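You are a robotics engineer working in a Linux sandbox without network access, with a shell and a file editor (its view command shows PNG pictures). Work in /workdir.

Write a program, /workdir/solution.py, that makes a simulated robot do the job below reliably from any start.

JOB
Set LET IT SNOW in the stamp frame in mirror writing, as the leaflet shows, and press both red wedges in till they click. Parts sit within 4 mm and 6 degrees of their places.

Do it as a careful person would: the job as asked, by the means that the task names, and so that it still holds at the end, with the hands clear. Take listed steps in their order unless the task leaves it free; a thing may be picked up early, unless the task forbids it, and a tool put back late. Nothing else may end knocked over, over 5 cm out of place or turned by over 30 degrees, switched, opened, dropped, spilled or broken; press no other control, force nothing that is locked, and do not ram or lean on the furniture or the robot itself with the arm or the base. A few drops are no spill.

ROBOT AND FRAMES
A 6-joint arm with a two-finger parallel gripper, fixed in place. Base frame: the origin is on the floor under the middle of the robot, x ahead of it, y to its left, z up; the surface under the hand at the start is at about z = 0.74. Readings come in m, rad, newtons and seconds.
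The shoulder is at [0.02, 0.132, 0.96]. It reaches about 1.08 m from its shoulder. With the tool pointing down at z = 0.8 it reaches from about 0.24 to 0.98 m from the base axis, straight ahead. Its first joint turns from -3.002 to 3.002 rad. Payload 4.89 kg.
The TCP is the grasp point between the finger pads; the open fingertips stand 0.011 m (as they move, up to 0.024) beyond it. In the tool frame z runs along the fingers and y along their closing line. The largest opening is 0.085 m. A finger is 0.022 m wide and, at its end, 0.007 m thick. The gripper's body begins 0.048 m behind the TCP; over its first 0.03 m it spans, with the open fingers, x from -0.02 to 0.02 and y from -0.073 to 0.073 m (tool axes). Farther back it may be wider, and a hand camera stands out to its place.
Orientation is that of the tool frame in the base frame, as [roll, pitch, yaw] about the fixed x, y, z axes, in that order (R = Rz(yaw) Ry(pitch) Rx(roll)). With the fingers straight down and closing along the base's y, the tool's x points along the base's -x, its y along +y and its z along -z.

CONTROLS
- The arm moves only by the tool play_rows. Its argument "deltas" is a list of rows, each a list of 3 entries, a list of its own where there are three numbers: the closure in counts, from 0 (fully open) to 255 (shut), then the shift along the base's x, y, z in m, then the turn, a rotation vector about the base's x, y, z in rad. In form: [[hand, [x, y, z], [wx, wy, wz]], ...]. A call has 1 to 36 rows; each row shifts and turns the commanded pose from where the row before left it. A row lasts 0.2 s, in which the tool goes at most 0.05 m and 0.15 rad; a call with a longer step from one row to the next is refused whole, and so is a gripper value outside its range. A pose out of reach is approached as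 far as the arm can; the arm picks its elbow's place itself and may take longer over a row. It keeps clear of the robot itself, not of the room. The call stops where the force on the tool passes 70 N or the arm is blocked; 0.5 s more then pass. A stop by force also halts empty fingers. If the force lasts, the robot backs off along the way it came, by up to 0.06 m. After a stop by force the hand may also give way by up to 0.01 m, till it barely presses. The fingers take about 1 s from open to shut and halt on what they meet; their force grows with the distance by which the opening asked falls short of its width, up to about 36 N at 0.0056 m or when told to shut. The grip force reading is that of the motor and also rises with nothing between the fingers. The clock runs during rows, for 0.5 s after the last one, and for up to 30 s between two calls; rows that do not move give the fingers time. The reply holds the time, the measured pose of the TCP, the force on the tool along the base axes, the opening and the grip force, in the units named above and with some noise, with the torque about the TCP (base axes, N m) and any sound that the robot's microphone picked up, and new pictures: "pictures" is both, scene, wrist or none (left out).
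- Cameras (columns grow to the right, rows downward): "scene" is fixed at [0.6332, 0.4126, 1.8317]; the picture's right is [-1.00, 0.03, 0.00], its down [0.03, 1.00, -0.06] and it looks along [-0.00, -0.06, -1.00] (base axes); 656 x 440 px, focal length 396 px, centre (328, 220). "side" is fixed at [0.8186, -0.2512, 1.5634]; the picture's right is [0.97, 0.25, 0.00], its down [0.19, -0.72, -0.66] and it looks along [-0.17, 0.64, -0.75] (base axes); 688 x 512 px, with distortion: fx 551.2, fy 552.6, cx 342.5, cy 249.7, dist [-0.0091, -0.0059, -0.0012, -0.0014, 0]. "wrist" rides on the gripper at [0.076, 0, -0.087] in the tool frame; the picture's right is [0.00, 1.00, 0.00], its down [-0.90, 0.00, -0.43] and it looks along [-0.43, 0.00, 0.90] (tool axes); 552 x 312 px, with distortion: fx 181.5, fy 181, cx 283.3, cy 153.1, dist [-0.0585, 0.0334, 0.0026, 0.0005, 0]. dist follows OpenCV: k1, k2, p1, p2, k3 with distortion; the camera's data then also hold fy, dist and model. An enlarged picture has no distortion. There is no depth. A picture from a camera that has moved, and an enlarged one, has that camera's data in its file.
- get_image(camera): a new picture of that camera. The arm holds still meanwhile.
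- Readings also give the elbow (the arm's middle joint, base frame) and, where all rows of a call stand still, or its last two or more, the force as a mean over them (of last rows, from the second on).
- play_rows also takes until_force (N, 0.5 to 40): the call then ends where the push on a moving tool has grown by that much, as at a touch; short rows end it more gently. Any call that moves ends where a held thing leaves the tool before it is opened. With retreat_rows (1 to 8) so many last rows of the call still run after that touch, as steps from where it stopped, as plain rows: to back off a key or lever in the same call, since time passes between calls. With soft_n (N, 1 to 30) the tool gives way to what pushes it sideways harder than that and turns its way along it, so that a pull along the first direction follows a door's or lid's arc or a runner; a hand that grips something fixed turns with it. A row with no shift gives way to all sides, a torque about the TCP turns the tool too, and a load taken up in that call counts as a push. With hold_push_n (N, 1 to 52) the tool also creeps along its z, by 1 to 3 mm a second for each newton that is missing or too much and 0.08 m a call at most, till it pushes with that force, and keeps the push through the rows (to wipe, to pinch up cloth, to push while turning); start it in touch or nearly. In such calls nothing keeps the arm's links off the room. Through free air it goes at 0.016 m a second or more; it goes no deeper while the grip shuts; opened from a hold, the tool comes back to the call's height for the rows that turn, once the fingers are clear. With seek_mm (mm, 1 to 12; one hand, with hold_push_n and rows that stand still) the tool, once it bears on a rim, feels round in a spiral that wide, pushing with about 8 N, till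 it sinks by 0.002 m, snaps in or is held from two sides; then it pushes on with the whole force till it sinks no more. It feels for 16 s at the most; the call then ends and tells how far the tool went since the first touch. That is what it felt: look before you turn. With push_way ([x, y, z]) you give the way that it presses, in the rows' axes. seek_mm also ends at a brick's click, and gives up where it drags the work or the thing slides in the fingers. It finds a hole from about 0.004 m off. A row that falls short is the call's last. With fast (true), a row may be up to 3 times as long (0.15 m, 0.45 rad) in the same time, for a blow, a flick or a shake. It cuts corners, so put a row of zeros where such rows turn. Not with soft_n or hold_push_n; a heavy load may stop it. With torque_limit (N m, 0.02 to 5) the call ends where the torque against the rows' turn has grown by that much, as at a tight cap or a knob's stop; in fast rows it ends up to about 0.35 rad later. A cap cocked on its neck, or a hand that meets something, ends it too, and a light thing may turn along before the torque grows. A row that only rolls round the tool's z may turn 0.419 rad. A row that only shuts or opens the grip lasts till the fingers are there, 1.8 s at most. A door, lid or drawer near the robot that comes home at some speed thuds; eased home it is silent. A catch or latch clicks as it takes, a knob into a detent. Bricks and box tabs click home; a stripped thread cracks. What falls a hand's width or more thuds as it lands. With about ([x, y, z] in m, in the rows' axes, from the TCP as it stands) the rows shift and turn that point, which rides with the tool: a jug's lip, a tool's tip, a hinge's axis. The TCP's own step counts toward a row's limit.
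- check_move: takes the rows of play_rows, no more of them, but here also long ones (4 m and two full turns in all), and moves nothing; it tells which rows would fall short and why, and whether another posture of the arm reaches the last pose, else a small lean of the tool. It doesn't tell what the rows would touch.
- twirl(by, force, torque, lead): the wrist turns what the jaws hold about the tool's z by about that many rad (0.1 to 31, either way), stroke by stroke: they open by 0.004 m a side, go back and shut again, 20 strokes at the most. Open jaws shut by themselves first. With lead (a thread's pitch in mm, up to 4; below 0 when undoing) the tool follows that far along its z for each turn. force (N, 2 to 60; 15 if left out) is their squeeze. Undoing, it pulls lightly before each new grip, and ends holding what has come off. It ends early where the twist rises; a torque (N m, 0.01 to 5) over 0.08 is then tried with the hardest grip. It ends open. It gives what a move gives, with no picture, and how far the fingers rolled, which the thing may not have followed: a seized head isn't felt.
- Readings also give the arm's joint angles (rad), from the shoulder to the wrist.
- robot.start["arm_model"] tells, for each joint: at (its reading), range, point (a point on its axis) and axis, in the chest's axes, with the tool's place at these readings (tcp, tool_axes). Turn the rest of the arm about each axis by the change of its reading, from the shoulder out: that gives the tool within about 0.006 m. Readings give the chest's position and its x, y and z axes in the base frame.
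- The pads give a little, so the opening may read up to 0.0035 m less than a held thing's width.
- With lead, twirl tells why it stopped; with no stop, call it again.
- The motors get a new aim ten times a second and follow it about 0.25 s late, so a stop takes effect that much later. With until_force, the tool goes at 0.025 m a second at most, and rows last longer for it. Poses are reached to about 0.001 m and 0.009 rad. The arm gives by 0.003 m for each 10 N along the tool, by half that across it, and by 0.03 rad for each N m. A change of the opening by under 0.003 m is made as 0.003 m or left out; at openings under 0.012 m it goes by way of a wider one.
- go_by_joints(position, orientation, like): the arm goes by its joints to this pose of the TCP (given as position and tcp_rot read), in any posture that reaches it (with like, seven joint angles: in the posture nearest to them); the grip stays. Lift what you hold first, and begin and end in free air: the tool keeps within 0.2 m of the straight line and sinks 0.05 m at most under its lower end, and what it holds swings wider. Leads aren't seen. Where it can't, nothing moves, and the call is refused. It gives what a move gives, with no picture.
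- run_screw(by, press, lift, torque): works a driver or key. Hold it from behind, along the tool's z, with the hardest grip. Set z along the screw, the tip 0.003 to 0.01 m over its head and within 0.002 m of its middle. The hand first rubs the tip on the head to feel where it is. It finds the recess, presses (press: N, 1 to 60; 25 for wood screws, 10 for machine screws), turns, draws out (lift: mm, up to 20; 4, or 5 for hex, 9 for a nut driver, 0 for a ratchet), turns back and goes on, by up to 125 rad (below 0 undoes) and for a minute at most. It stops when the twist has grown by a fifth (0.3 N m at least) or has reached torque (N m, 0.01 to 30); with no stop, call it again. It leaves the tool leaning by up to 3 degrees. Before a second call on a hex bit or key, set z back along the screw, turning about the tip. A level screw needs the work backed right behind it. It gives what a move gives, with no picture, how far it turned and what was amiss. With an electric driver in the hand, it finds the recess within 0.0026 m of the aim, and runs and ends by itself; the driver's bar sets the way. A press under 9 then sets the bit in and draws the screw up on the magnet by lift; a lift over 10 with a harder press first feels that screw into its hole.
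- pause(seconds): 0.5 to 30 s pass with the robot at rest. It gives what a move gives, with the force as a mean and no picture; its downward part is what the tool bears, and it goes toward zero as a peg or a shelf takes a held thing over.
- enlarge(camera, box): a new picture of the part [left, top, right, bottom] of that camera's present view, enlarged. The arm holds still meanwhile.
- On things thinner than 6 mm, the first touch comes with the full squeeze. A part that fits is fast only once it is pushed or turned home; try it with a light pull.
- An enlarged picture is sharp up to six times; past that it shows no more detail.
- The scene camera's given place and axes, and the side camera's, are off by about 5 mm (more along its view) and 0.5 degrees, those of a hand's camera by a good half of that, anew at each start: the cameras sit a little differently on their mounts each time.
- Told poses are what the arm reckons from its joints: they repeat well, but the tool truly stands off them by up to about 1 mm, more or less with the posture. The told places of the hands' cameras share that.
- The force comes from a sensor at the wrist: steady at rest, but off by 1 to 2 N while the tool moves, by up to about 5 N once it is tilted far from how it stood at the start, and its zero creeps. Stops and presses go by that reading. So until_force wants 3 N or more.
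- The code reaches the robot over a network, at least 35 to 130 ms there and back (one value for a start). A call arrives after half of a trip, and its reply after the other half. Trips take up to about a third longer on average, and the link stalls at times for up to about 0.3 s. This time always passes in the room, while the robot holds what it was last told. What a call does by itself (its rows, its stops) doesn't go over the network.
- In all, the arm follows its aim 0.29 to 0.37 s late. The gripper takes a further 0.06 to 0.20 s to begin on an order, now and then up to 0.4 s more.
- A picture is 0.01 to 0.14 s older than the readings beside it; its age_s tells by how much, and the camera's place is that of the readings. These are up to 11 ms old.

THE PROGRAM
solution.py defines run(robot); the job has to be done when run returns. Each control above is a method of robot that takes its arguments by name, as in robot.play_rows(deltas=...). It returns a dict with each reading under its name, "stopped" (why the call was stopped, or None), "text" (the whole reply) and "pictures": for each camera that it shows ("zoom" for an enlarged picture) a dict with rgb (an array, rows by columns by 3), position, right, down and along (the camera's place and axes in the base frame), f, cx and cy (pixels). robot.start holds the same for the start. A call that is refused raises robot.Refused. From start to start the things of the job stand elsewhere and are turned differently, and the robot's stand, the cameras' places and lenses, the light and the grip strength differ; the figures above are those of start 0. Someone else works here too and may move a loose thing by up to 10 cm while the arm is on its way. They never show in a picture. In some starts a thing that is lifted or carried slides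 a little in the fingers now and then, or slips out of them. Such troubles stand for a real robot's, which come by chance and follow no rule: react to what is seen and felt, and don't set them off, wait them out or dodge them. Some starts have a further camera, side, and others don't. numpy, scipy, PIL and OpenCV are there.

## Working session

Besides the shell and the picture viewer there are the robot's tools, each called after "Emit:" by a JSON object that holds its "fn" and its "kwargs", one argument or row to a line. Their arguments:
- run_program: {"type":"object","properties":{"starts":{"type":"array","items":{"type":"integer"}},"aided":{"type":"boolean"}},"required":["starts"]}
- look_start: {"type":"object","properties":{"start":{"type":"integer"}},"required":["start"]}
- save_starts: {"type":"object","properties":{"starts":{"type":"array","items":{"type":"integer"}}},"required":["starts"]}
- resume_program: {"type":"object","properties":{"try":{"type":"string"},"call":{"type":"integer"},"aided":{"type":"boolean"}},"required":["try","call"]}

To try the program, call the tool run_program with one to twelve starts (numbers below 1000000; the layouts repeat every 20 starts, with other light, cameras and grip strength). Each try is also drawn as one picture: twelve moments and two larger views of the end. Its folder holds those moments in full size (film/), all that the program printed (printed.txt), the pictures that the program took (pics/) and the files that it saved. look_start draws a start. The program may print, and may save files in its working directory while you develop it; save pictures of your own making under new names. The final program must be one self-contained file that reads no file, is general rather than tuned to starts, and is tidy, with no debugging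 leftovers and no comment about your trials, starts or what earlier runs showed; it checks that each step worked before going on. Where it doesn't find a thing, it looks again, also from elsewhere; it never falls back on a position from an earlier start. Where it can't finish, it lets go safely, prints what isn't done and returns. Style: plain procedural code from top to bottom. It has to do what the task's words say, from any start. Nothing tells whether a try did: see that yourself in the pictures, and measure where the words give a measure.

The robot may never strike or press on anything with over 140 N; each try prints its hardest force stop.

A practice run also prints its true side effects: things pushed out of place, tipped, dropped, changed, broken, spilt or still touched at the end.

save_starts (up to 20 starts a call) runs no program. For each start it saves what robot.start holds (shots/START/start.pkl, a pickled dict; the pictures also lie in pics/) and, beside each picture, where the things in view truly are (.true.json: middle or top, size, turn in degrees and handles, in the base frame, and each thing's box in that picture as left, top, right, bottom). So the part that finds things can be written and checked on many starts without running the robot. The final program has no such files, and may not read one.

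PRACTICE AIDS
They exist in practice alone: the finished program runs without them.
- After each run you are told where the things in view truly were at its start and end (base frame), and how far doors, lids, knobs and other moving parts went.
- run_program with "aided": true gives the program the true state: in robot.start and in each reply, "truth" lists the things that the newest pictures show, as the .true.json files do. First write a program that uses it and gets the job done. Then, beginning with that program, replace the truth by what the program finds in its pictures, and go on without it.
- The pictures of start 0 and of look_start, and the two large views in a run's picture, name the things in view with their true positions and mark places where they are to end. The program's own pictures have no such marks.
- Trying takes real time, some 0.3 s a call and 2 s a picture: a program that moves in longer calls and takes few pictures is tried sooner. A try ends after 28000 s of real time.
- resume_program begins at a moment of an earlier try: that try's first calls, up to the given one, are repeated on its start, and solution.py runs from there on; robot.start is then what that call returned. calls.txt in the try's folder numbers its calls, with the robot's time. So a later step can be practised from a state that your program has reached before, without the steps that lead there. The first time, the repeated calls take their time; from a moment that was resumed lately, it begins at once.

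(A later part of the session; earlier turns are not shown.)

```bash
cd /workdir && head -12 runs/047_start110/trace.txt | cut -c1-170; for s in 102 108 110 101 104 111; do echo == $s; awk '/== fill bar/{p=1} /== fill [^b]|== fill blank/{p=0} p' runs/047_start$s/trace.txt | grep -E "feel|DIP|FLAT|SPOIL|seat bar|!!| load" | sed -E 's/ F \[[^]]*\]//; s/vs spacing bar//; s/  +/ /g' | cut -c1-105 | tail -n +2; done | head -190
```

```text
   9.0 sight [653.0 421.3 746.0 | 0.0 0.0 -41.4] [113.2 115.3 109.1] vs stamp frame d=[-1.   2.3 -3. ] yaw -0.4
  17.0   feel True short [ -0.1   0.4 -21.7] F [-0.2 -0.1  0.8] tips [ 0.  -0.4 11.7]
  18.6 floor 757.9649723982046
  39.9 !! calibrate Setback the frame was not seen clearly #16
  49.9 sight [589.9 397.6 746.0 | 0.0 0.0 -40.7] [116.  118.1 111.9] vs stamp frame d=[-1.1  1.6 -3. ] yaw -0.7
  60.2   feel True short [ 0.1 -0.8 -9.8] F [-0.2  0.4  1. ] tips [-0.1  0.8 -0.2]
  61.8 floor 746.0958556750973
  84.7 calib n 6 median 0.17 max 1.24 [-2.2  1.7 -2.3  0.3  0.7 -5.   1.5 -2.   5. ]
  84.7 calib n 6 median 0.16 max 1.23 [ 0.  -0.   0.  -0.  -0.  -0.1  0.   0.   0.2]
  84.7 calib n 6 median 0.16 max 1.23 [ 0.  -0.  -0.  -0.  -0.1 -0.1  0.   0.   0. ]
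  84.7 calibrated [591.4 395.7 746.1 | 0.0 0.0 -40.4] [76.7 -1.7 -88.7 | -25.4 -0.1 89.6] vs stamp frame d=[ 0.4 -0.3 -2.9] yaw -0.4
  84.7  frame #33 0.84 d [-0.0 0.3 0.0 | 0.0 0.0 0.1]
== 102
 262.3 !! pick Setback the bar did not come to lie between the fingers #51
 300.6 feel False short [-0. -0.5 -0. ] tips [-307.6 9.8 3.2]
 305.6 !! play Setback the bar slipped out of the fingers #80
 342.6 feel False short [ 0.3 -0.3 0.4] tips [-190.6 24.7 2.8]
 348.6 load #111 0.79 d [ 2.3 -0.1 -4.6] [-0. 6.7 -0. ] d=[ 1.2 -2.6 0.4] yaw -0.0
 352.6 feel False short [0.5 0.8 0.7] held [-8.5 0.2 19.3 | 0.0 -6.0 -180.0]
 357.1 feel True short [3.5 0.9 0.5] held [3.4 -0.1 19.4 | 0.0 -6.0 -180.0]
 357.1 DIP corr 2.6
 360.6 feel False short [-0.3 -0.2 -1.4] held [3.0 1.2 10.6 | 0.0 0.2 179.9]
 371.1 feel False short [-1. -0.1 0.3] tips [ 1. -17.9 9.2]
 374.7 feel True short [-0.4 2.9 0. ] tips [0.6 2.9 9.4]
 382.1 feel True short [-0.4 -0.3 -4.6] tips [ 0.4 9.5 14.6]
 383.4 FLAT True
 385.7 seat bar #112 0.93/0.93 True bar [0.6 -0.4 0.0 | 0.0 0.0 -0.2] d=[-0.1 -0.8 -0.2] yaw -0.3
 570.3 feel False short [ 0.3 -0.1 -0.6] tips [221.3 240.1 9.8]
 578.9 load #140 0.94 d [-0. -0. -1.2] [0. 1.1 0. ] d=[ 0.7 -1.2 0.6] yaw -0.1
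 583.0 feel False short [0.6 0.1 0.7] held [-8.7 -40.5 19.3 | 0.1 6.1 0.1]
 586.9 feel True short [6. 0.2 0.3] held [0.8 -40.7 19.5 | 0.1 6.1 0.1]
 586.9 DIP corr 0.0
 586.9 SPOIL
 592.9 feel False short [-0.2 -0.1 -0.9] held [-2.6 -40.4 18.0 | -0.0 0.6 0.2]
 603.7 feel True short [-0.1 0.3 -5.5] tips [ 0. -59.8 14.5]
 607.1 feel False short [-0.4 -0.4 -0.2] tips [ 0.4 -42. 15.7]
 614.4 feel True short [-0.5 -0.2 -4.6] tips [ 0.6 -38.8 14.6]
 615.7 FLAT True
 618.3 seat bar #141 0.52/0.52 True bar [0.3 -0.9 0.0 | 0.0 0.0 1.2] d=[ 2.1 0.1 -0.2] yaw 0.9
== 108
 265.6 load #53 0.94 d [-0.2 0.1 -1. ] [ 0. -0.3 -0. ] d=[-0.3 -0.5 0.3] yaw -0.5
 269.8 feel False short [ 1.6 -0.2 0.3] held [6.4 1.2 19.7 | -0.1 -5.9 0.1]
 273.3 feel True short [-6.3 0.5 0.7] held [-1.1 0.5 19.2 | -0.1 -5.9 0.1]
 273.3 DIP corr -0.3
 277.1 feel False short [-0.2 -0.3 -0.8] held [-0.2 1.2 8.8 | -0.3 -0.0 -0.4]
 286.9 feel False short [-0.1 -0.4 -0.2] tips [ 0.1 -17.5 9.7]
 290.5 feel True short [-0.2 2.9 -0.1] tips [0.2 3.2 9.6]
 297.9 feel True short [-0.2 -0.6 -4.7] tips [ 0.2 9.6 14.7]
 299.3 FLAT True
 301.7 seat bar #54 0.91/0.91 True bar [-0.1 0.1 0.0 | 0.0 0.0 -0.2] d=[ 0. 0.1 -1.2] yaw 0.2
 493.4 feel False short [ 0.2 -0.6 0.4] tips [325.4 54.4 8.8]
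 499.3 load #81 0.82 d [-0.4 0.1 -0.7] [-0. 0.9 -0. ] d=[ 0. -0.3 -0. ] yaw -0.0
 503.3 feel False short [ 0.9 -0.2 -0.1] held [7.1 -40.3 20.6 | -0.0 6.0 180.0]
 507.0 feel True short [-5.7 0.1 -0.4] held [-1.4 -40.5 21.0 | -0.0 6.3 180.0]
 507.0 DIP corr -0.6
 507.0 SPOIL
 513.1 feel False short [ 0.3 -0.1 -0.2] held [2.7 -40.3 17.7 | -0.1 0.2 180.0]
 524.2 feel True short [-0.3 -0.2 -6.1] tips [ 0.2 -59.1 15.1]
 528.2 feel True short [0.5 2.8 0.3] tips [ -0.4 -44.6 15.8]
 535.7 feel True short [ 0.3 -0.4 -4.7] tips [ -0.3 -38.5 14.7]
 537.1 FLAT True
 539.6 seat bar #82 0.92/0.92 True bar [-0.8 -0.1 0.0 | 0.0 0.0 -0.1] d=[-0.6 -0.5 -1.2] yaw 0.2
== 110
 314.2 load #69 0.89 d [-0.1 -0.3 -0.6] [ 0. -0.9 0. ] d=[-0.6 -0.1 0.6] yaw -0.2
 318.7 feel False short [ 1. -0.5 -0.1] held [7.0 1.6 20.1 | 0.2 -5.9 -0.1]
 322.3 feel True short [-5. -0.6 -0.6] held [-2.2 1.8 20.6 | 0.3 -6.1 -0.1]
 322.3 DIP corr -1.4
 326.5 feel False short [ 0. 1.1 -0.7] held [-1.4 -0.1 8.7 | 0.1 0.0 0.2]
 336.2 feel False short [0.2 0.3 0.3] tips [ -0.3 -18.4 9.2]
 339.9 feel True short [-0. 2.2 0.1] tips [-0.1 3.6 9.3]
 347.7 feel True short [ 0.4 -0.2 -4.5] tips [-0.3 9.3 14.5]
 349.1 FLAT True
 351.7 seat bar #70 0.91/0.91 True bar [-1.0 -0.1 0.0 | 0.0 0.0 -0.1] d=[-0.5 -0.7 -0.4] yaw -0.5
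 561.1 feel False short [1. 0.7 0.7] tips [268.9 88.7 8.9]
 568.2 load #100 0.89 d [ 0.4 -0.3 -0.4] [ 0. -0.6 0. ] d=[ 0.4 -0.6 0.6] yaw -0.3
 572.4 feel False short [-0. 0.2 0.4] held [8.1 -40.7 20.1 | 0.0 -6.2 -0.2]
 576.1 feel True short [-6.1 0.2 0.1] held [-0.8 -40.7 20.3 | 0.0 -6.2 -0.2]
 576.1 DIP corr -0.0
 576.1 SPOIL
 582.2 feel False short [-0.2 0.2 -0.3] held [-2.6 -40.6 17.9 | 0.2 0.5 -0.1]
 593.2 feel True short [-0.4 0.1 -5.8] tips [ 0.4 -59.5 14.8]
 597.2 feel True short [0.5 1.7 0.4] tips [ -0.1 -43.9 15.4]
 603.7 feel True short [ -0.3 -0.1 -11.2] tips [ 0.3 -38.8 21.2]
 605.1 FLAT False
 609.9 feel False short [ 0.1 -0.2 1. ] tips [ 95.1 -39. 17. ]
 612.9 feel False short [0. 0.3 0.4] tips [ 82.8 -39.4 17.6]
 620.5 feel False short [-0.5 0.2 0.4] tips [-94.8 -39.1 17.6]
 623.4 feel False short [-0.8 -0.5 0.1] tips [-82. -38.4 17.9]
 632.5 feel True short [ 0.4 -0.7 -2.7] tips [ -0.2 -58.8 11.7]
 636.4 feel True short [-0.5 2.6 0.7] tips [ 0.3 -44.1 12. ]
 643.8 feel True short [ 0. 0.1 -4.5] tips [ -0.1 -38.9 14.5]
 645.2 FLAT True
 647.8 seat bar #101 0.96/0.96 True bar [0.2 0.1 0.0 | 0.0 0.0 0.1] d=[-0.2 -0.8 -0.4] yaw -0.4
== 101
 267.3 load #67 0.91 d [-0.1 0.2 -0.5] [ 0. -0.2 -0. ] d=[ 0.8 -0.1 0.2] yaw -0.2
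 271.4 feel False short [0. 0.1 0.9] held [7.9 0.9 19.1 | 0.0 -5.9 -0.0]
 275.0 feel True short [-5.7 0.3 0.8] held [-1.4 0.7 19.0 | 0.0 -5.9 -0.0]
 275.0 DIP corr -0.6
 278.8 feel False short [ 0.1 0.4 -0.6] held [-0.6 0.6 8.6 | 0.1 -0.1 0.1]
 288.5 feel False short [-0.1 -0.1 0.4] tips [ 0. -17.9 9.1]
 291.8 feel True short [-0.7 3. -0.1] tips [0.7 3. 9.5]
 299.0 feel True short [ 0.5 -0.3 -4.8] tips [-0.5 9.3 14.8]
 300.4 FLAT True
 302.9 seat bar #68 0.96/0.96 True bar [-0.3 -0.1 0.0 | 0.0 0.0 -0.1] d=[ 1.1 -0.4 -0.5] yaw -0.3
 529.0 feel False short [-0.3 -0.7 -0.2] tips [289.9 -53.4 9.4]
 534.6 load #145 0.86 d [-0.2 0.1 -0.8] [-0. 0.6 -0. ] d=[-0. -0.2 0.2] yaw 0.1
 538.7 feel False short [ 0.2 0.7 -0.1] held [7.9 -41.2 20.1 | -0.1 6.1 180.0]
 542.5 feel True short [-5.4 0.4 0.6] held [-1.5 -41.1 19.4 | -0.1 6.2 180.0]
 542.5 DIP corr -0.7
 542.5 SPOIL
 548.2 feel False short [-0. 0.4 -1.2] held [-4.2 -40.8 18.2 | -0.1 -0.2 179.9]
 559.1 feel True short [-0.1 -0.3 -5.9] tips [ 0.1 -59.3 14.9]
 562.6 feel False short [0. 2.3 0.1] tips [ 0. -44.2 15.8]
 568.7 feel True short [ -0.6 -0.2 -11.3] tips [ 0.5 -38.7 21.3]
 570.0 FLAT False
 574.7 feel False short [ 0.6 0.5 -0. ] tips [ 94.7 -39.4 18. ]
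 577.6 feel False short [-0.2 -0.3 0.1] tips [ 83. -38.7 17.9]
 584.8 feel False short [0.2 0.1 0.2] tips [-95.4 -39.1 17.8]
 587.8 feel False short [0.4 0.1 0.5] tips [-83.1 -39.2 17.5]
 596.5 feel True short [-0.3 0.1 -2.7] tips [ 0.3 -59.5 11.7]
 600.3 feel True short [ 0.1 2.1 -0.6] tips [ 0.2 -44.2 13.3]
 607.5 feel True short [ 0.3 -0.5 -4.6] tips [ -0.3 -38.3 14.6]
 608.8 FLAT True
 611.3 seat bar #146 0.90/0.90 True bar [0.0 0.2 0.0 | 0.0 0.0 0.1] d=[ 0.6 0.7 -0.5] yaw -0.2
== 104
 271.5 load #53 0.93 d [ 0.5 0.2 -0.7] [-0. 1.5 0. ] d=[-0.6 0.7 1.5] yaw 0.3
 275.7 feel False short [-0.8 0.6 -0.3] held [-7.2 0.3 20.3 | -0.2 6.0 -0.2]
 279.3 feel True short [ 6.1 -0.2 0.1] held [1.1 1.0 20.0 | -0.2 6.0 -0.2]
 279.3 DIP corr 0.3
 283.2 feel False short [-0.5 0.2 -1.4] held [0.9 0.7 9.4 | -0.1 -0.0 -0.1]
 293.1 feel False short [ 0. 0.3 -0.1] tips [ -0. -18.3 9.6]
 296.4 feel False short [-0.2 2.3 -0.3] tips [0.2 3.5 9.8]
 304.0 feel True short [-0.2 -0.5 -4.5] tips [ 0.2 9.5 14.5]
 305.4 FLAT True
 307.9 seat bar #54 0.84/0.84 True bar [0.5 -1.0 0.0 | 0.0 0.0 -0.0] d=[0.2 0.3 0.6] yaw 0.6
 500.5 feel False short [-0.3 -0.3 0.2] tips [-241.4 -203.8 9. ]
 506.4 load #81 0.87 d [ 0.1 0.2 -0.9] [0. 1.4 0. ] d=[0.3 0.2 2.3] yaw 0.5
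 510.2 feel False short [ 0.3 -0.9 0.1] held [-8.2 -39.7 20.5 | 0.2 -5.9 -179.8]
 514.0 feel True short [ 5.8 -0. 0.1] held [1.2 -40.3 20.5 | 0.2 -5.9 -179.8]
 514.0 DIP corr 0.4
 514.0 SPOIL
 520.1 feel False short [ 0.1 -0.3 -0.7] held [4.0 -40.1 18.3 | -0.4 0.4 -179.8]
 530.8 feel True short [-0.1 -0.3 -5.6] tips [ 0.2 -59.3 14.6]
 534.3 feel False short [ 0.4 2.5 -0.2] tips [ -0.2 -44.4 15.8]
 540.6 feel True short [ -0.3 0. -11.2] tips [ 0.3 -38.9 21.2]
 542.0 FLAT False
 546.7 feel False short [ 0.2 -0.4 0.4] tips [ 95. -38.7 17.6]
 549.7 feel False short [-0. -0.2 -0.3] tips [ 82.7 -38.9 18.3]
 556.9 feel False short [0.1 0. 0.1] tips [-95.3 -39. 17.9]
 559.9 feel False short [ 0.6 -0.1 0.5] tips [-83.2 -38.8 17.5]
 568.6 feel True short [ 0.4 0. -2.7] tips [ -0.4 -59.4 11.7]
 572.2 feel False short [-0.4 2.4 -0.5] tips [ -0. -44.4 13.3]
 579.7 feel True short [ 0.1 -0.2 -4.8] tips [ -0. -38.8 14.8]
 581.0 FLAT True
 583.6 seat bar #82 0.65/0.65 True bar [-0.9 -0.6 0.0 | 0.0 0.0 -0.2] d=[-0.3 0.4 0.6] yaw 0.5
== 111
 321.8 load #80 0.87 d [-0.3 0. -0.5] [ 0. -0.3 0. ] d=[ 0.5 -0.5 0.2] yaw -0.1
 326.0 feel False short [-0.1 -0.2 0.2] held [8.1 1.3 19.8 | -0.3 6.0 179.9]
 329.7 feel True short [-5.7 0.2 0.2] held [-1.2 1.0 19.7 | -0.2 6.0 179.9]
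 329.7 DIP corr -0.4
 333.5 feel False short [ 0.1 -0.4 -0.3] held [-0.6 1.4 8.3 | 0.1 -0.1 -180.0]
 342.9 feel False short [ 0.1 0. -0.2] tips [ -0.1 -18.1 9.7]
 346.2 feel False short [-0.5 2.4 0.5] tips [0.5 3.4 9. ]
 353.7 feel True short [-0.4 0.5 -4.5] tips [ 0.4 8.6 14.5]
 355.0 FLAT True
 357.6 seat bar #81 0.92/0.92 True bar [-0.3 -0.1 0.0 | 0.0 0.0 -0.1] d=[ 0.2 -1.2 -0.4] yaw -0.1
 582.0 feel False short [ 0. -0.7 -1.1] tips [281.6 112.5 5.5]
 587.9 load #114 0.84 d [-0.4 -0.1 -6. ] [-0. 0.5 -0. ] d=[-0.5 -1. 0.5] yaw 0.0
 591.7 feel False short [ 0.4 -0.3 0. ] held [7.6 -40.3 24.2 | 0.2 6.0 -180.0]
 595.5 feel True short [-5.7 0.7 0.3] held [-1.4 -41.2 23.9 | 0.2 6.0 -180.0]
 595.5 DIP corr -0.6
 595.5 SPOIL
 601.5 feel False short [ 0. -0.3 0.3] held [4.4 -40.2 20.9 | -0.2 0.1 -180.0]
 612.3 feel True short [ 0.1 -0.4 -5.7] tips [ -0.1 -59.1 14.7]
 615.8 feel False short [-0.4 2.6 -0.5] tips [ 0.3 -44.3 16.2]
 622.1 feel True short [ 0.3 -0. -11.5] tips [ -0.3 -38.9 21.5]
 623.5 FLAT False
 628.2 feel False short [-0.2 0.1 0.6] tips [ 95.4 -39.1 17.4]
 631.1 feel False short [-1. 0.4 0.2] tips [ 83.7 -39.3 17.8]
 638.4 feel False short [-0.6 0.3 -0. ] tips [-94.6 -39.3 18. ]
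 641.3 feel False short [ 0.7 -0.4 0.1] tips [-83.3 -38.6 17.9]
 649.8 feel True short [ 0.1 0.1 -2.8] tips [ -0.1 -59.6 11.8]
 653.4 feel False short [-0.1 2. -0.4] tips [ -0. -44.2 13.2]
 660.7 feel True short [-0.2 -0.2 -4.8] tips [ 0.1 -38.7 14.8]
 662.1 FLAT True
 664.7 seat bar #115 0.97/0.97 True bar [-0.7 -0.2 0.0 | 0.0 0.0 -0.0] d=[ 0. 0.3 -0.4] yaw -0.0
```

```bash
cd /workdir && ls src && wc -l src/*.py && cat build.py
```

```text
a_models.py
b_fit.py
c_find.py
d_stray.py
e_arm.py
f_look.py
g_bench.py
h_grasp.py
i_set.py
z_run.py
  200 src/a_models.py
  171 src/b_fit.py
  209 src/c_find.py
   76 src/d_stray.py
  144 src/e_arm.py
   48 src/f_look.py
  279 src/g_bench.py
  239 src/h_grasp.py
  182 src/i_set.py
   82 src/z_run.py
 1630 total
import glob,sys
files=sorted(glob.glob('/workdir/src/[a-y]_*.py'))
if len(sys.argv)>1 and sys.argv[1]=='final': files+=['/workdir/src/z_run.py']
else: files+=sys.argv[1:]
open('/workdir/solution.py','w').write(''.join(open(f).read() for f in files))
```

```bash
cd /workdir && python3 build.py final && sed -n 1,560p solution.py
```

```text
"""Sets LET IT SNOW in the stamp frame in mirror writing and presses both wedges home.

Poses are 4 x 4 matrices in the base frame, in metres.  The origin of a part is the middle of its
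body; the origin of the frame is the middle of its floor, with the red marks on the -y side.
"""
from functools import cache
from itertools import product
from types import SimpleNamespace

import cv2
import numpy as np
from scipy.optimize import least_squares
from scipy.spatial.transform import Rotation

MM = 0.001
DEG = np.pi / 180
X, Y, Z = np.eye(3)


# ---------------------------------------------------------------- geometry

def pose(position=(0, 0, 0), rotvec=(0, 0, 0)):
    matrix = np.eye(4)
    matrix[:3, :3] = Rotation.from_rotvec(rotvec).as_matrix()
    matrix[:3, 3] = position
    return matrix


def inverse(matrix):
    return np.linalg.inv(matrix)


def carry(matrix, points):
    return np.asarray(points) @ matrix[:3, :3].T + matrix[:3, 3]


def shifted(matrix, shift):
    return pose(shift) @ matrix


def turned(matrix, rotvec, pivot=None):
    """The pose turned about the base's axes, round its own origin or round a pivot."""
    pivot = matrix[:3, 3] if pivot is None else pivot
    return pose(pivot, rotvec) @ pose(-pivot) @ matrix


def rotvec_between(start, end):
    return Rotation.from_matrix(end[:3, :3] @ start[:3, :3].T).as_rotvec()


def apart(first, second):
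    """The level distance between two poses."""
    return np.linalg.norm(first[:2, 3] - second[:2, 3])


def heading(vector):
    return np.arctan2(vector[1], vector[0])


def level(angle):
    return np.array([np.cos(angle), np.sin(angle), 0.0])


def wrap(angle):
    return (angle + np.pi) % (2 * np.pi) - np.pi


def unit(vector):
    return vector / np.maximum(np.linalg.norm(vector, axis=-1, keepdims=True), 1e-12)


def solid(rings, middle=(0, 0, 0)):
    """A convex body through level rectangles, each given as (z, half x, half y) in mm."""
    signs = np.array([[1, 1], [-1, 1], [-1, -1], [1, -1]])
    corners = np.array([[[*(sign * ring[1:]), ring[0]] for sign in signs] for ring in np.array(rings, float)])
    corners = (corners + middle) * MM
    bands = [[unit(np.cross(low[(k + 1) % 4] - low[k], high[k] - low[k])) for k in range(4)]
             for low, high in zip(corners, corners[1:])]
    faces = [[-Z] * 4] + bands + [[Z] * 4]
    edges = [(ring[k], ring[(k + 1) % 4], faces[i][k], faces[i + 1][k])
             for i, ring in enumerate(corners) for k in range(4)]
    edges += [(corners[i][k], corners[i + 1][k], band[k - 1], band[k])
              for i, band in enumerate(bands) for k in range(4)]
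    normals = np.array([-Z, Z] + [normal for band in bands for normal in band])
    corners = corners.reshape(-1, 3)
    return SimpleNamespace(corners=corners, edges=edges, normals=normals, offsets=(corners @ normals.T).max(0))


def box(x, y, z):
    """A box over three (low, high) ranges in mm."""
    half = np.ptp(x) / 2, np.ptp(y) / 2
    return solid([(z[0], *half), (z[1], *half)], (np.mean(x), np.mean(y), 0))


def outline(half_x, half_y, z, middle=(0, 0)):
    """The four edges of a level rectangle in mm that is seen from above."""
    return [(a, b, Z, Z) for a, b, _, _ in solid([(z, half_x, half_y), (z + 1, half_x, half_y)], (*middle, 0)).edges[:4]]


def model(solids, edges, spacing):
    """Points spread along the edges, with the solids that may hide them."""
    rows = []
    for a, b, first, second in edges:
        length = np.linalg.norm(b - a)
        count = int(round(length / spacing))
        rows += [(a + (b - a) * (k + 0.5) / count, (b - a) / count * 0.35, first, second) for k in range(count)]
    points, spans, first, second = np.array(rows).transpose(1, 0, 2)
    return SimpleNamespace(solids=solids, points=points, spans=spans, first=first, second=second)


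def solids_model(solids, spacing):
    return model(solids, [edge for body in solids for edge in body.edges], spacing)


def part_model(rings, spacing=4 * MM):
    shape = solids_model([solid(rings)], spacing)
    shape.half = shape.solids[0].corners.max(0)
    return shape


def thing(shape, where):
    return SimpleNamespace(shape=shape, pose=where)


def extent(shape, where):
    """Half the size of a part along the axes in which its pose is given."""
    return np.abs(where[:3, :3]) @ shape.half


def lowest(things):
    return min(carry(one.pose, one.shape.points)[:, 2].min() for one in things)


def gap(things, others):
    """About how far the things are from the others; below zero where they overlap."""
    least = 1.0
    for pair in product(things, others):
        for one, other in (pair, pair[::-1]):
            points = carry(inverse(other.pose) @ one.pose, one.shape.points)
            least = min([least] + [(points @ body.normals.T - body.offsets).max(1).min() for body in other.shape.solids])
    return least


# ---------------------------------------------------------------- the things of the job

TABLE = 0.74
WORK_RADIUS = 0.55
FLOOR = 6 * MM
WALL = 12 * MM
INSIDE_X, INSIDE_Y = 73.2 * MM, 57 * MM
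POCKET_X = 36 * MM
TRAY_FLOOR, TRAY_RIM = 4.8 * MM, 12 * MM
RELIEF = 2.5 * MM

STAMP = part_model([(-12.5, 10.5, 13.5), (-11, 12, 15), (11.9, 12, 15), (12.5, 11.4, 14.4)])
BLANK = part_model([(-12, 10.8, 13.8), (-10, 12, 15), (11.5, 12, 15), (12, 11.5, 14.5)])
BAR = part_model([(-7.5, 71.3, 7.8), (-5.5, 72.5, 9), (7, 72.5, 9), (7.5, 72, 8.5)], 6 * MM)
WEDGE = part_model([(-12, 15.5, 5.4), (-4, 18, 8), (11, 18, 8), (12, 17, 7)], 3 * MM)

WALLS = [box((-85, 85), (57, 69), (0, 12)), box((-85, 85), (-69, -57), (0, 12)),
         box((-85, -73.2), (-69, 69), (0, 12)), box((73.2, 85), (-69, 69), (0, 12))]
RIBS = [box((x - 2.5, x + 2.5), (-57, -51), (0, 12)) for x in (-57, -15, 15, 57)]
FRAME = model(WALLS + RIBS, outline(85, 69, 11.7) + outline(73.2, 57, 11.7) + outline(73.2, 57, 0) + outline(85, 69, 0)
              + outline(12, 3, 12.2, (-36, -63)) + outline(12, 3, 12.2, (36, -63)), 6 * MM)

# Colours relative to the table's, as logarithms of red / green, green / blue and brightness, with their spreads.
WOOD = (0.14, 0.18, 0.1), (0.05, 0.06, 0.4)
BARE = (0, 0, 0), (0.04, 0.04, 0.4)
GREY = (0.03, -0.02, 0.0), (0.035, 0.04, 0.3)
BROWN = (0.31, 0.24, -0.6), (0.08, 0.08, 0.4)
RED = (1.0, 0.07, -0.5), (0.35, 0.15, 0.7)
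BLACK = (0.02, -0.03, -0.7), (0.06, 0.06, 0.2)
TIMBER = (0.24, 0.34, -0.1), (0.06, 0.06, 0.5)
PAPER_SPREAD = (0.012, 0.016, 0.07)


def snowflake():
    arms = [level((90 + 60 * k) * DEG) for k in range(6)]
    twigs = [[5.6 * arm, 5.6 * arm + 3.3 * level(heading(arm) + side * 45 * DEG)] for arm in arms for side in (1, -1)]
    return [np.array(line)[:, :2] for line in [[0 * arm, 8.7 * arm] for arm in arms] + twigs]


HALF_S = np.array([(0, 0), (3.5, 1.2), (5.6, 4.5), (3.5, 7.8), (0, 9), (-4.5, 7)])

# The mirrored signs on the stamps: the width of the stroke and its lines, in mm.
SIGNS = {
    "L": (4, [[(5, 9), (5, -9), (-5.5, -9)]]),
    "E": (4, [[(-5, 9), (5, 9), (5, -9), (-5, -9)], [(5, 0), (-3, 0)]]),
    "T": (4, [[(-6, 9), (6, 9)], [(0, 9), (0, -9)]]),
    "I": (4, [[(0, 9), (0, -9)]]),
    "S": (4, [HALF_S, -HALF_S]),
    "N": (4, [[(-6, 9), (-6, -9), (6, 9), (6, -9)]]),
    "O": (4, [[level(angle)[:2] * (6.5, 9) for angle in np.linspace(0, 2 * np.pi, 25)]]),
    "W": (3.2, [[(-8.2, 9.5), (-4.3, -8.5), (0, 3.7), (4.3, -8.5), (8.2, 9.5)]]),
    "snowflake": (1.8, snowflake()),
}
ONE_WAY_UP = ("L", "E", "T", "W")

# The rows as seen from above with the red marks nearest, from left to right.
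ROWS = [["T", "I", "blank", "T", "E", "L"], ["snowflake", "W", "O", "N", "S", "snowflake"]]


# ---------------------------------------------------------------- pictures

def make_view(picture, camera_pose, table_colour=1.0):
    """A picture without distortion, with its camera's pose and with colours relative to the table's."""
    rgb = (cv2.GaussianBlur(picture["rgb"].astype(np.float32), (0, 0), 0.7) + 10) / table_colour
    return SimpleNamespace(rgb=rgb, pose=camera_pose, f=picture["f"], hand=[],
                           centre=np.array([picture["cx"], picture["cy"]]), size=np.array(rgb.shape[1::-1]))


def told_pose(picture):
    matrix = pose(picture["position"])
    axes = np.column_stack([picture["right"], picture["down"], picture["along"]])
    matrix[:3, :3] = Rotation.from_matrix(axes).as_matrix()
    return matrix


def project(view, points):
    local = (np.asarray(points) - view.pose[:3, 3]) @ view.pose[:3, :3]
    return view.centre + view.f * local[..., :2] / np.maximum(local[..., 2:], 0.01)


def onto_plane(view, pixels, height):
    flat = (np.asarray(pixels, float) - view.centre) / view.f
    rays = np.concatenate([flat, np.ones_like(flat[..., :1])], -1) @ view.pose[:3, :3].T
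    return view.pose[:3, 3] + rays * (height - view.pose[2, 3]) / np.minimum(rays[..., 2:], -0.2)


def in_picture(view, pixels, border=0):
    return ((pixels >= border) & (pixels < view.size - border)).all(-1)


def sample(image, pixels):
    """The image's values at a two-dimensional grid of pixels."""
    return cv2.remap(image, (pixels - 0.5).astype(np.float32), None, cv2.INTER_LINEAR, borderMode=cv2.BORDER_REPLICATE)


def rectified(view, plane, half, cell):
    """What the view shows of a plane round its origin; rows follow the plane's y and columns its x."""
    x, y = ((np.arange(count) - (count - 1) / 2) * cell for count in np.rint(2 * np.asarray(half) / cell).astype(int))
    return sample(view.rgb, project(view, carry(plane, np.dstack([*np.meshgrid(x, y), np.zeros((len(y), len(x)))]))))


def pixel_size(view, point):
    return max((point - view.pose[:3, 3]) @ view.pose[:3, 2], 0.01) / view.f


def hidden(view, points, things, margin):
    """Which points the things hide from the camera, when grown by the margin."""
    result = np.zeros(len(points), bool)
    for one in things:
        local = carry(inverse(one.pose), np.vstack([view.pose[:3, 3], points]))
        for body in one.shape.solids:
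            room = body.offsets + margin - local[1:] @ body.normals.T
            rate = (local[0] - local[1:]) @ body.normals.T
            rate[np.abs(rate) < 1e-9] = 1e-9
            enter = np.where(rate < 0, room / rate, 0).max(1)
            leave = np.where(rate > 0, room / rate, 1).min(1)
            result |= np.maximum(enter, 0) < np.minimum(leave, 1)
    return result


# ---------------------------------------------------------------- fitting a shape to the edges in a picture

CONTRASTS = np.float32([[1 / 3, 1 / 3, 1 / 3], [1.5, -1.5, 0], [0, 1.5, -1.5]]).T
STEP = 0.5


def edge_profiles(view, shape, where, reach, blockers):
    """For each visible edge point: its pixel, the way across the edge, and the contrast along that way."""
    points = carry(where, shape.points)
    sight = unit(view.pose[:3, 3] - points) @ where[:3, :3]
    first, second = (sight * shape.first).sum(1) > 0.03, (sight * shape.second).sum(1) > 0.03
    pixels = project(view, points)
    spans = project(view, points + shape.spans @ where[:3, :3].T) - pixels
    keep = (first | second) & in_picture(view, pixels, 3) & (np.linalg.norm(spans, axis=1) > 0.4)
    keep &= ~hidden(view, points, [thing(shape, where)], -0.4 * MM) & ~hidden(view, points, [*view.hand, *blockers], 0.5 * MM)
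    if keep.sum() < 8:
        return None
    pixels, spans = pixels[keep], spans[keep]
    across = unit(spans[:, ::-1] * [1, -1])
    half = int((reach / pixel_size(view, where[:3, 3]) + 2) / STEP)
    offsets = np.arange(-half - 1, half + 2) * STEP
    line = pixels[:, None] + across[:, None] * offsets[:, None]
    rgb = np.mean([sample(view.rgb, line + spans[:, None] * along) for along in np.linspace(-1, 1, 5)], 0)
    around = cv2.GaussianBlur(rgb, (0, 1), 6 / STEP, borderType=cv2.BORDER_REPLICATE)[:, 1:-1]
    slope = np.linalg.norm((rgb[:, 2:] - rgb[:, :-2]) / around @ CONTRASTS, axis=2) / (2 * STEP)
    return SimpleNamespace(view=view, points=shape.points[keep], pixels=pixels, across=across, half=half,
                           slope=slope, rim=(first != second)[keep])


def edge_offsets(edges, spread):
    """The offset in pixels of the likeliest edge at each point, and how clear it is (0 to 1)."""
    slope = edges.slope
    peaks = (slope[:, 1:-1] >= slope[:, :-2]) & (slope[:, 1:-1] > slope[:, 2:])
    offsets = np.arange(1 - edges.half, edges.half) * STEP
    clear = slope[:, 1:-1] ** 2 / (slope[:, 1:-1] ** 2 + 0.02 ** 2)
    best = (peaks * clear * slope[:, 1:-1] ** 0.3 * np.exp(-0.5 * (offsets / spread) ** 2)).argmax(1)
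    rows = np.arange(len(slope))
    before, at, after = slope[rows, best], slope[rows, best + 1], slope[rows, best + 2]
    fine = np.clip(0.5 * (before - after) / np.minimum(before - 2 * at + after, -1e-9), -0.5, 0.5)
    return offsets[best] + fine * STEP, (clear * peaks)[rows, best]


def displaced(where, twist):
    return shifted(turned(where, twist[3:]), twist[:3])


def edge_rates(edges, where, freedoms):
    """How many pixels each edge point moves across its edge for each freedom."""
    moved = [project(edges.view, carry(displaced(where, 0.01 * twist), edges.points)) for twist in freedoms]
    return np.stack([((pixels - edges.pixels) * edges.across).sum(1) * 100 for pixels in moved], 1)


def shift_freedom(vector):
    return np.r_[vector, 0, 0, 0]


def turn_freedom(rotvec):
    return np.r_[0, 0, 0, rotvec]


def search(view, shape, where, freedoms, counts, blockers=()):
    """The best pose on a grid that reaches as far as each freedom's length to both sides."""
    freedoms = np.array(freedoms)
    radius = np.linalg.norm(shape.points, axis=1).max()
    reach = np.linalg.norm(np.linalg.norm(freedoms * [1, 1, 1, radius, radius, radius], axis=1))
    edges = edge_profiles(view, shape, where, 1.3 * reach, blockers)
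    if edges is None:
        return where
    rates = edge_rates(edges, where, freedoms) / STEP
    blur = max(1.0, 0.7 * max(np.abs(rates[:, k]).mean() / (counts[k] // 2) for k in range(len(counts))))
    contrast = (edges.slope / (edges.slope + 0.05)).astype(np.float32)
    contrast = cv2.GaussianBlur(contrast, (0, 1), blur) - cv2.GaussianBlur(contrast, (0, 1), 4 * blur + 6)
    grid = np.array(list(product(*[np.linspace(-1, 1, count) for count in counts])), np.float32)
    index = np.clip(np.rint(grid @ rates.T.astype(np.float32)).astype(int) + edges.half, 0, 2 * edges.half)
    scores = contrast[np.arange(len(rates)), index].sum(1)
    return displaced(where, grid[scores.argmax()] @ freedoms)


def refine(views, shape, where, freedoms, blockers=()):
    """The pose drawn onto the nearest edges, and the share of the shape's rim that lies on one."""
    freedoms = np.array(freedoms)
    for tolerance in np.array([1.0, 0.7, 0.5, 0.35, 0.35]) * MM:
        rates, misses, weights, rim = [], [], [], []
        for view in views:
            edges = edge_profiles(view, shape, where, 3 * tolerance, blockers)
            if edges is not None:
                size = pixel_size(view, where[:3, 3])
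                spread = max(tolerance / size, 1.0)
                offsets, clear = edge_offsets(edges, spread)
                rates.append(edge_rates(edges, where, freedoms) / spread)
                misses.append(offsets / spread)
                weights.append(clear / (1 + (offsets / spread) ** 4))
                rim.append(edges.rim | ~edges.rim.any())
        if not rates:
            return where, 0.0
        rates, misses, weights, rim = (np.concatenate(part) for part in (rates, misses, weights, rim))
        normal = rates.T @ (rates * weights[:, None]) + 0.5 * np.eye(len(freedoms))
        where = displaced(where, np.linalg.solve(normal, rates.T @ (weights * misses)) @ freedoms)
    return where, float(weights[rim].mean())


FREE = [shift_freedom(axis * 2 * MM) for axis in (X, Y, Z)] + [turn_freedom(axis * 3 * DEG) for axis in (X, Y, Z)]


def resting(slide, spin, rise=0.0):
    """The freedoms of a thing that lies on something."""
    freedoms = [shift_freedom(X * slide), shift_freedom(Y * slide), turn_freedom(Z * spin)]
    return freedoms + [shift_freedom(Z * rise)] if rise else freedoms


# ---------------------------------------------------------------- finding things in a picture

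TINTS = np.float32([[1, -1, 0], [0, 1, -1], [1 / 3, 1 / 3, 1 / 3]]).T
CELL = 2 * MM
SIGN_CELL = 0.5 * MM
HALF_TURN = pose(rotvec=Z * np.pi)

QUARTER_TURNS = [pose(rotvec=rotvec) for rotvec in Rotation.create_group("O").as_rotvec()]
UPRIGHT = np.eye(4)
ON_FRONT, ON_FLANK, ON_HEAD = pose(rotvec=X * np.pi / 2), pose(rotvec=Y * np.pi / 2), pose(rotvec=X * np.pi)

# For each family of parts: its shape, its colour, and the ways in which it usually lies and in which it may fall.
FAMILIES = {
    "stamp": (STAMP, WOOD, [UPRIGHT], [ON_FLANK, ON_FRONT, ON_HEAD]),
    "blank": (BLANK, GREY, [UPRIGHT], [ON_FRONT]),
    "bar": (BAR, BROWN, [UPRIGHT], [ON_FRONT]),
    "wedge": (WEDGE, RED, [ON_FRONT, UPRIGHT], [ON_FLANK, ON_HEAD]),
}


def likeness(rgb, colour):
    """How well each pixel has the colour, from 0 to 1."""
    miss = (((np.log(rgb) @ TINTS - np.float32(colour[0])) / np.float32(colour[1])) ** 2).sum(-1)
    return 1 / (1 + (miss / 5) ** 2)


def colour_share(view, plane, half, colour, blockers=()):
    """How much of what can be seen of a rectangle has the colour."""
    points = carry(plane, [(x * half[0], y * half[1], 0) for x, y in product(np.linspace(-0.9, 0.9, 13), repeat=2)])
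    match = likeness(sample(view.rgb, project(view, points)[None]), colour)[0]
    shown = ~hidden(view, points, [*view.hand, *blockers], -1.5 * MM)
    return float(match[shown].sum() / max(shown.sum(), 10))


def rectangles(view, middle, radius, half, colour, least):
    """The poses of level rectangles of this size and colour round the middle, the clearest first."""
    reach = radius + np.hypot(*half[:2]) + 3 * CELL
    rgb = cv2.resize(rectified(view, pose(middle), (reach, reach), CELL / 2), None, fx=0.5, fy=0.5, interpolation=cv2.INTER_AREA)
    layers = np.dstack([cv2.GaussianBlur(np.log(rgb) @ CONTRASTS, (0, 0), 0.7), likeness(rgb, colour)])
    centre, size = (len(rgb) - 1) / 2, rgb.shape[:2]
    cells = np.rint(np.asarray(half[:2]) / CELL).astype(int)
    best, yaws = np.zeros(size, np.float32), np.zeros(size)
    for yaw in range(0, 180, 6 if half[0] < 30 * MM else 3):
        warp = cv2.getRotationMatrix2D((centre, centre), yaw, 1)
        first, second, third, match = cv2.split(cv2.warpAffine(layers, warp, size))
        score = 0
        for axis, kernel in enumerate([(1, 2 * cells[1] - 1), (2 * cells[0] - 1, 1)]):
            slope = np.sqrt(sum(cv2.Sobel(layer, -1, 1 - axis, axis, ksize=1) ** 2 for layer in (first, second, third)))
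            edge, inside = cv2.blur(slope / (slope + 0.06), kernel), cv2.blur(match, kernel)
            for side in (1, -1):
                score += np.sqrt(np.abs(np.roll(edge, side * cells[axis], 1 - axis) ** 2
                                        * np.roll(inside, side * (cells[axis] - 1), 1 - axis)))
        score = cv2.warpAffine(score / 4, warp, size, flags=cv2.WARP_INVERSE_MAP | cv2.INTER_LINEAR)
        yaws[score > best] = yaw * DEG
        best = np.maximum(best, score)
    rows, columns = np.nonzero((best > least) & (best == cv2.dilate(best, np.ones((7, 7)))))
    found = sorted(zip(best[rows, columns], (columns - centre) * CELL, (rows - centre) * CELL, yaws[rows, columns]), reverse=True)
    return [pose(middle + [x, y, 0], Z * yaw) for _, x, y, yaw in found if np.hypot(x, y) < radius]


def sign_picture(width, lines):
    canvas = np.zeros((224, 176), np.uint8)
    for line in lines:
        cv2.polylines(canvas, [np.int32(np.array(line) * 8 + (88, 112))], False, 255, int(width * 8))
    return cv2.GaussianBlur(cv2.resize(canvas, (44, 56), interpolation=cv2.INTER_AREA).astype(np.float32), (0, 0), 1)


SIGN_PICTURES = {name: sign_picture(*sign) for name, sign in SIGNS.items()}


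def read_sign(view, where):
    """How well the sign on a stamp can be read, its name, and the stamp's pose with the sign upright."""
    face = where @ pose(Z * (STAMP.half[2] + 0.7 * RELIEF))
    readings = []
    for turn in (UPRIGHT, HALF_TURN):
        ink = np.clip(np.log(rectified(view, face @ turn, (12 * MM, 15 * MM), SIGN_CELL)) @ np.float32([1, -2, 1]), 0.1, 0.7)
        readings += [(float(cv2.matchTemplate(ink, picture, cv2.TM_CCOEFF_NORMED).max()), name, where @ turn)
                     for name, picture in SIGN_PICTURES.items() if ink.max() > 0.3]
    return max(readings, key=lambda reading: reading[0], default=(0.0, "stamp", where))


def spill(view, part, colours, blockers):
    """The share of the part's surroundings, just outside its rim, that has one of the colours."""
    ring = carry(part.pose, part.shape.points + np.sign(part.shape.points) * 3 * MM)
    match = np.max([likeness(sample(view.rgb, project(view, ring)[None]), colour)[0] for colour in colours], 0)
    beyond = 2 * ring - view.pose[:3, 3]
    outside = ~hidden(view, beyond, [part], 1.5 * MM)
    return float(match[outside & ~hidden(view, beyond, blockers, 1.5 * MM)].sum() / max(outside.sum(), 1))


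def judged(view, family, where, edge_score, blockers):
    """The part at this pose, scored by its edges, its sign or colour, and its surroundings."""
    shape, colour = FAMILIES[family][:2]
    part = SimpleNamespace(name=family, family=family, shape=shape, pose=where)
    sight = unit(view.pose[:3, 3] - where[:3, 3]) @ where[:3, :3]
    if family == "stamp" and sight[2] > 0.35:
        share, part.name, part.pose = read_sign(view, where)
    else:
        face = max(QUARTER_TURNS, key=lambda turn: turn[:3, 2] @ sight)
        half = extent(shape, inverse(face))
        share = colour_share(view, where @ face @ pose(Z * half[2]), half[:2] - 2 * MM, colour, blockers)
    alone = 1 - spill(view, part, [TIMBER] if family == "blank" else [TIMBER, colour], blockers)
    seen = in_picture(view, project(view, carry(where, shape.points))).mean()
    part.score = float(edge_score * min(1, share / 0.8) * min(1, alone / 0.9) * seen)
    return part


def fit_part(view, family, foot, stance, blockers):
    """The part that stands in this stance about on this foot."""
    shape, _, usual, _ = FAMILIES[family]
    where = foot @ pose(Z * extent(shape, stance)[2]) @ stance
    where = search(view, shape, where, resting(6 * MM, 6 * DEG), (13, 13, 7), blockers)
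    where, score = refine([view], shape, where, resting(2 * MM, 2 * DEG), blockers)
    return judged(view, family, where, score if any(stance is one for one in usual) else 0.87 * score, blockers)


def best_fit(view, family, foot, stances, blockers):
    """The likeliest part about on this foot, in any of the stances and any quarter turn."""
    fits = [fit_part(view, family, foot @ pose(rotvec=Z * k * np.pi / 2), stance, blockers)
            for stance in stances for k in range(2 if abs(stance[2, 2]) > 0.5 else 4)]
    return max(fits, key=lambda part: part.score)


def find_parts(view, middle, radius, family, stances, leaflet, blockers):
    """The parts of a family that lie round the middle and at its height, the surest first."""
    shape, colour = FAMILIES[family][:2]
    parts = []
    for stance in stances:
        half = extent(shape, stance)
        tops = rectangles(view, middle + Z * 2 * half[2], radius, half, colour, 0.3)
        feet = [shifted(top, -Z * 2 * half[2]) for top in tops]
        feet = [foot for foot in feet if not hidden(view, foot[None, :3, 3], leaflet, 8 * MM)[0]]
        parts += [best_fit(view, family, foot, [stance], blockers) for foot in feet[:30]]
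    kept = []
    for part in sorted(parts, key=lambda part: -part.score):
        if part.score > 0.1 and not any(covers(other, part.pose[:3, 3], 5 * MM) for other in kept + blockers):
            kept.append(part)
    return kept


def covers(part, point, margin):
    return (np.abs(carry(inverse(part.pose), point)) < part.shape.half + margin).all(-1)


def contents(frame, seats):
    return [thing(seat.shape, frame @ seat.filled) for seat in seats if seat.filled is not None]


def fit_frame(view, where, seats):
    """How red the frame's marks are about at this pose, how well its edges fit, and the pose that fits best."""
    depth = [shift_freedom(unit(where[:3, 3] - view.pose[:3, 3]) * 15 * MM)]
    where = search(view, FRAME, where, resting(15 * MM, 3 * DEG) + depth, (21, 21, 7, 7), contents(where, seats))
    where, score = refine([view], FRAME, where, resting(2 * MM, 2 * DEG) + depth, contents(where, seats))
    marks = [colour_share(view, where @ pose([x, -63 * MM, WALL]), (9 * MM, 2 * MM), RED) for x in (-POCKET_X, POCKET_X)]
    return np.mean(marks), score, where


def find_frame(view, middle, radius, seats):
    """The frame's pose, or None."""
    for top in rectangles(view, np.r_[middle[:2], TABLE + FLOOR + WALL], radius, (85 * MM, 69 * MM), BLACK, 0.15)[:5]:
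        fits = [fit_frame(view, top @ pose(-Z * WALL) @ turn, seats) for turn in (UPRIGHT, HALF_TURN)]
        marks, score, where = max(fits, key=lambda fit: fit[0] * fit[1])
        if score > 0.45 and marks > 0.4:
            return where
    return None


def find_leaflet(view, middle):
    """The space that the leaflet takes up, as a list of one thing, or of none."""
    away = heading(middle - FIRST_AXIS)
    behind = np.log(rectified(view, pose(middle + 0.28 * level(away), Z * away), (0.06, 0.12), CELL)).reshape(-1, 3) @ TINTS
    colour = np.median(behind[behind[:, 2] >= np.percentile(behind[:, 2], 75)], 0)
    paper = likeness(cv2.blur(rectified(view, pose(middle), (WORK_RADIUS, WORK_RADIUS), CELL), (3, 3)), (colour, PAPER_SPREAD)) > 0.5
    paper = cv2.morphologyEx(np.uint8(paper), cv2.MORPH_OPEN, np.ones((3, 3)))
    paper = cv2.morphologyEx(paper, cv2.MORPH_CLOSE, np.ones((7, 7)))
    outlines = cv2.findContours(paper, cv2.RETR_EXTERNAL, cv2.CHAIN_APPROX_SIMPLE)[0]
    hull = max((cv2.convexHull(points) for points in outlines), key=cv2.contourArea, default=None)
    if hull is None or not 0.025 < cv2.contourArea(hull) * CELL ** 2 < 0.35:
        return []
    corners = (hull[:, 0] - (len(paper) - 1) / 2) * CELL + middle[:2]
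    feet = []
    for yaw in away + np.arange(-135, -45) * DEG:
        along, back = (corners @ pose(rotvec=Z * yaw)[:2, :2]).T
        front = along[back < back.min() + 10 * MM]
        feet.append((np.ptp(front), pose(Z * TABLE, Z * yaw) @ pose([(front.min() + front.max()) / 2, back.min(), 0])))
    width = max(width for width, _ in feet)
    widest = [foot for span, foot in feet if span > width - 10 * MM]
```

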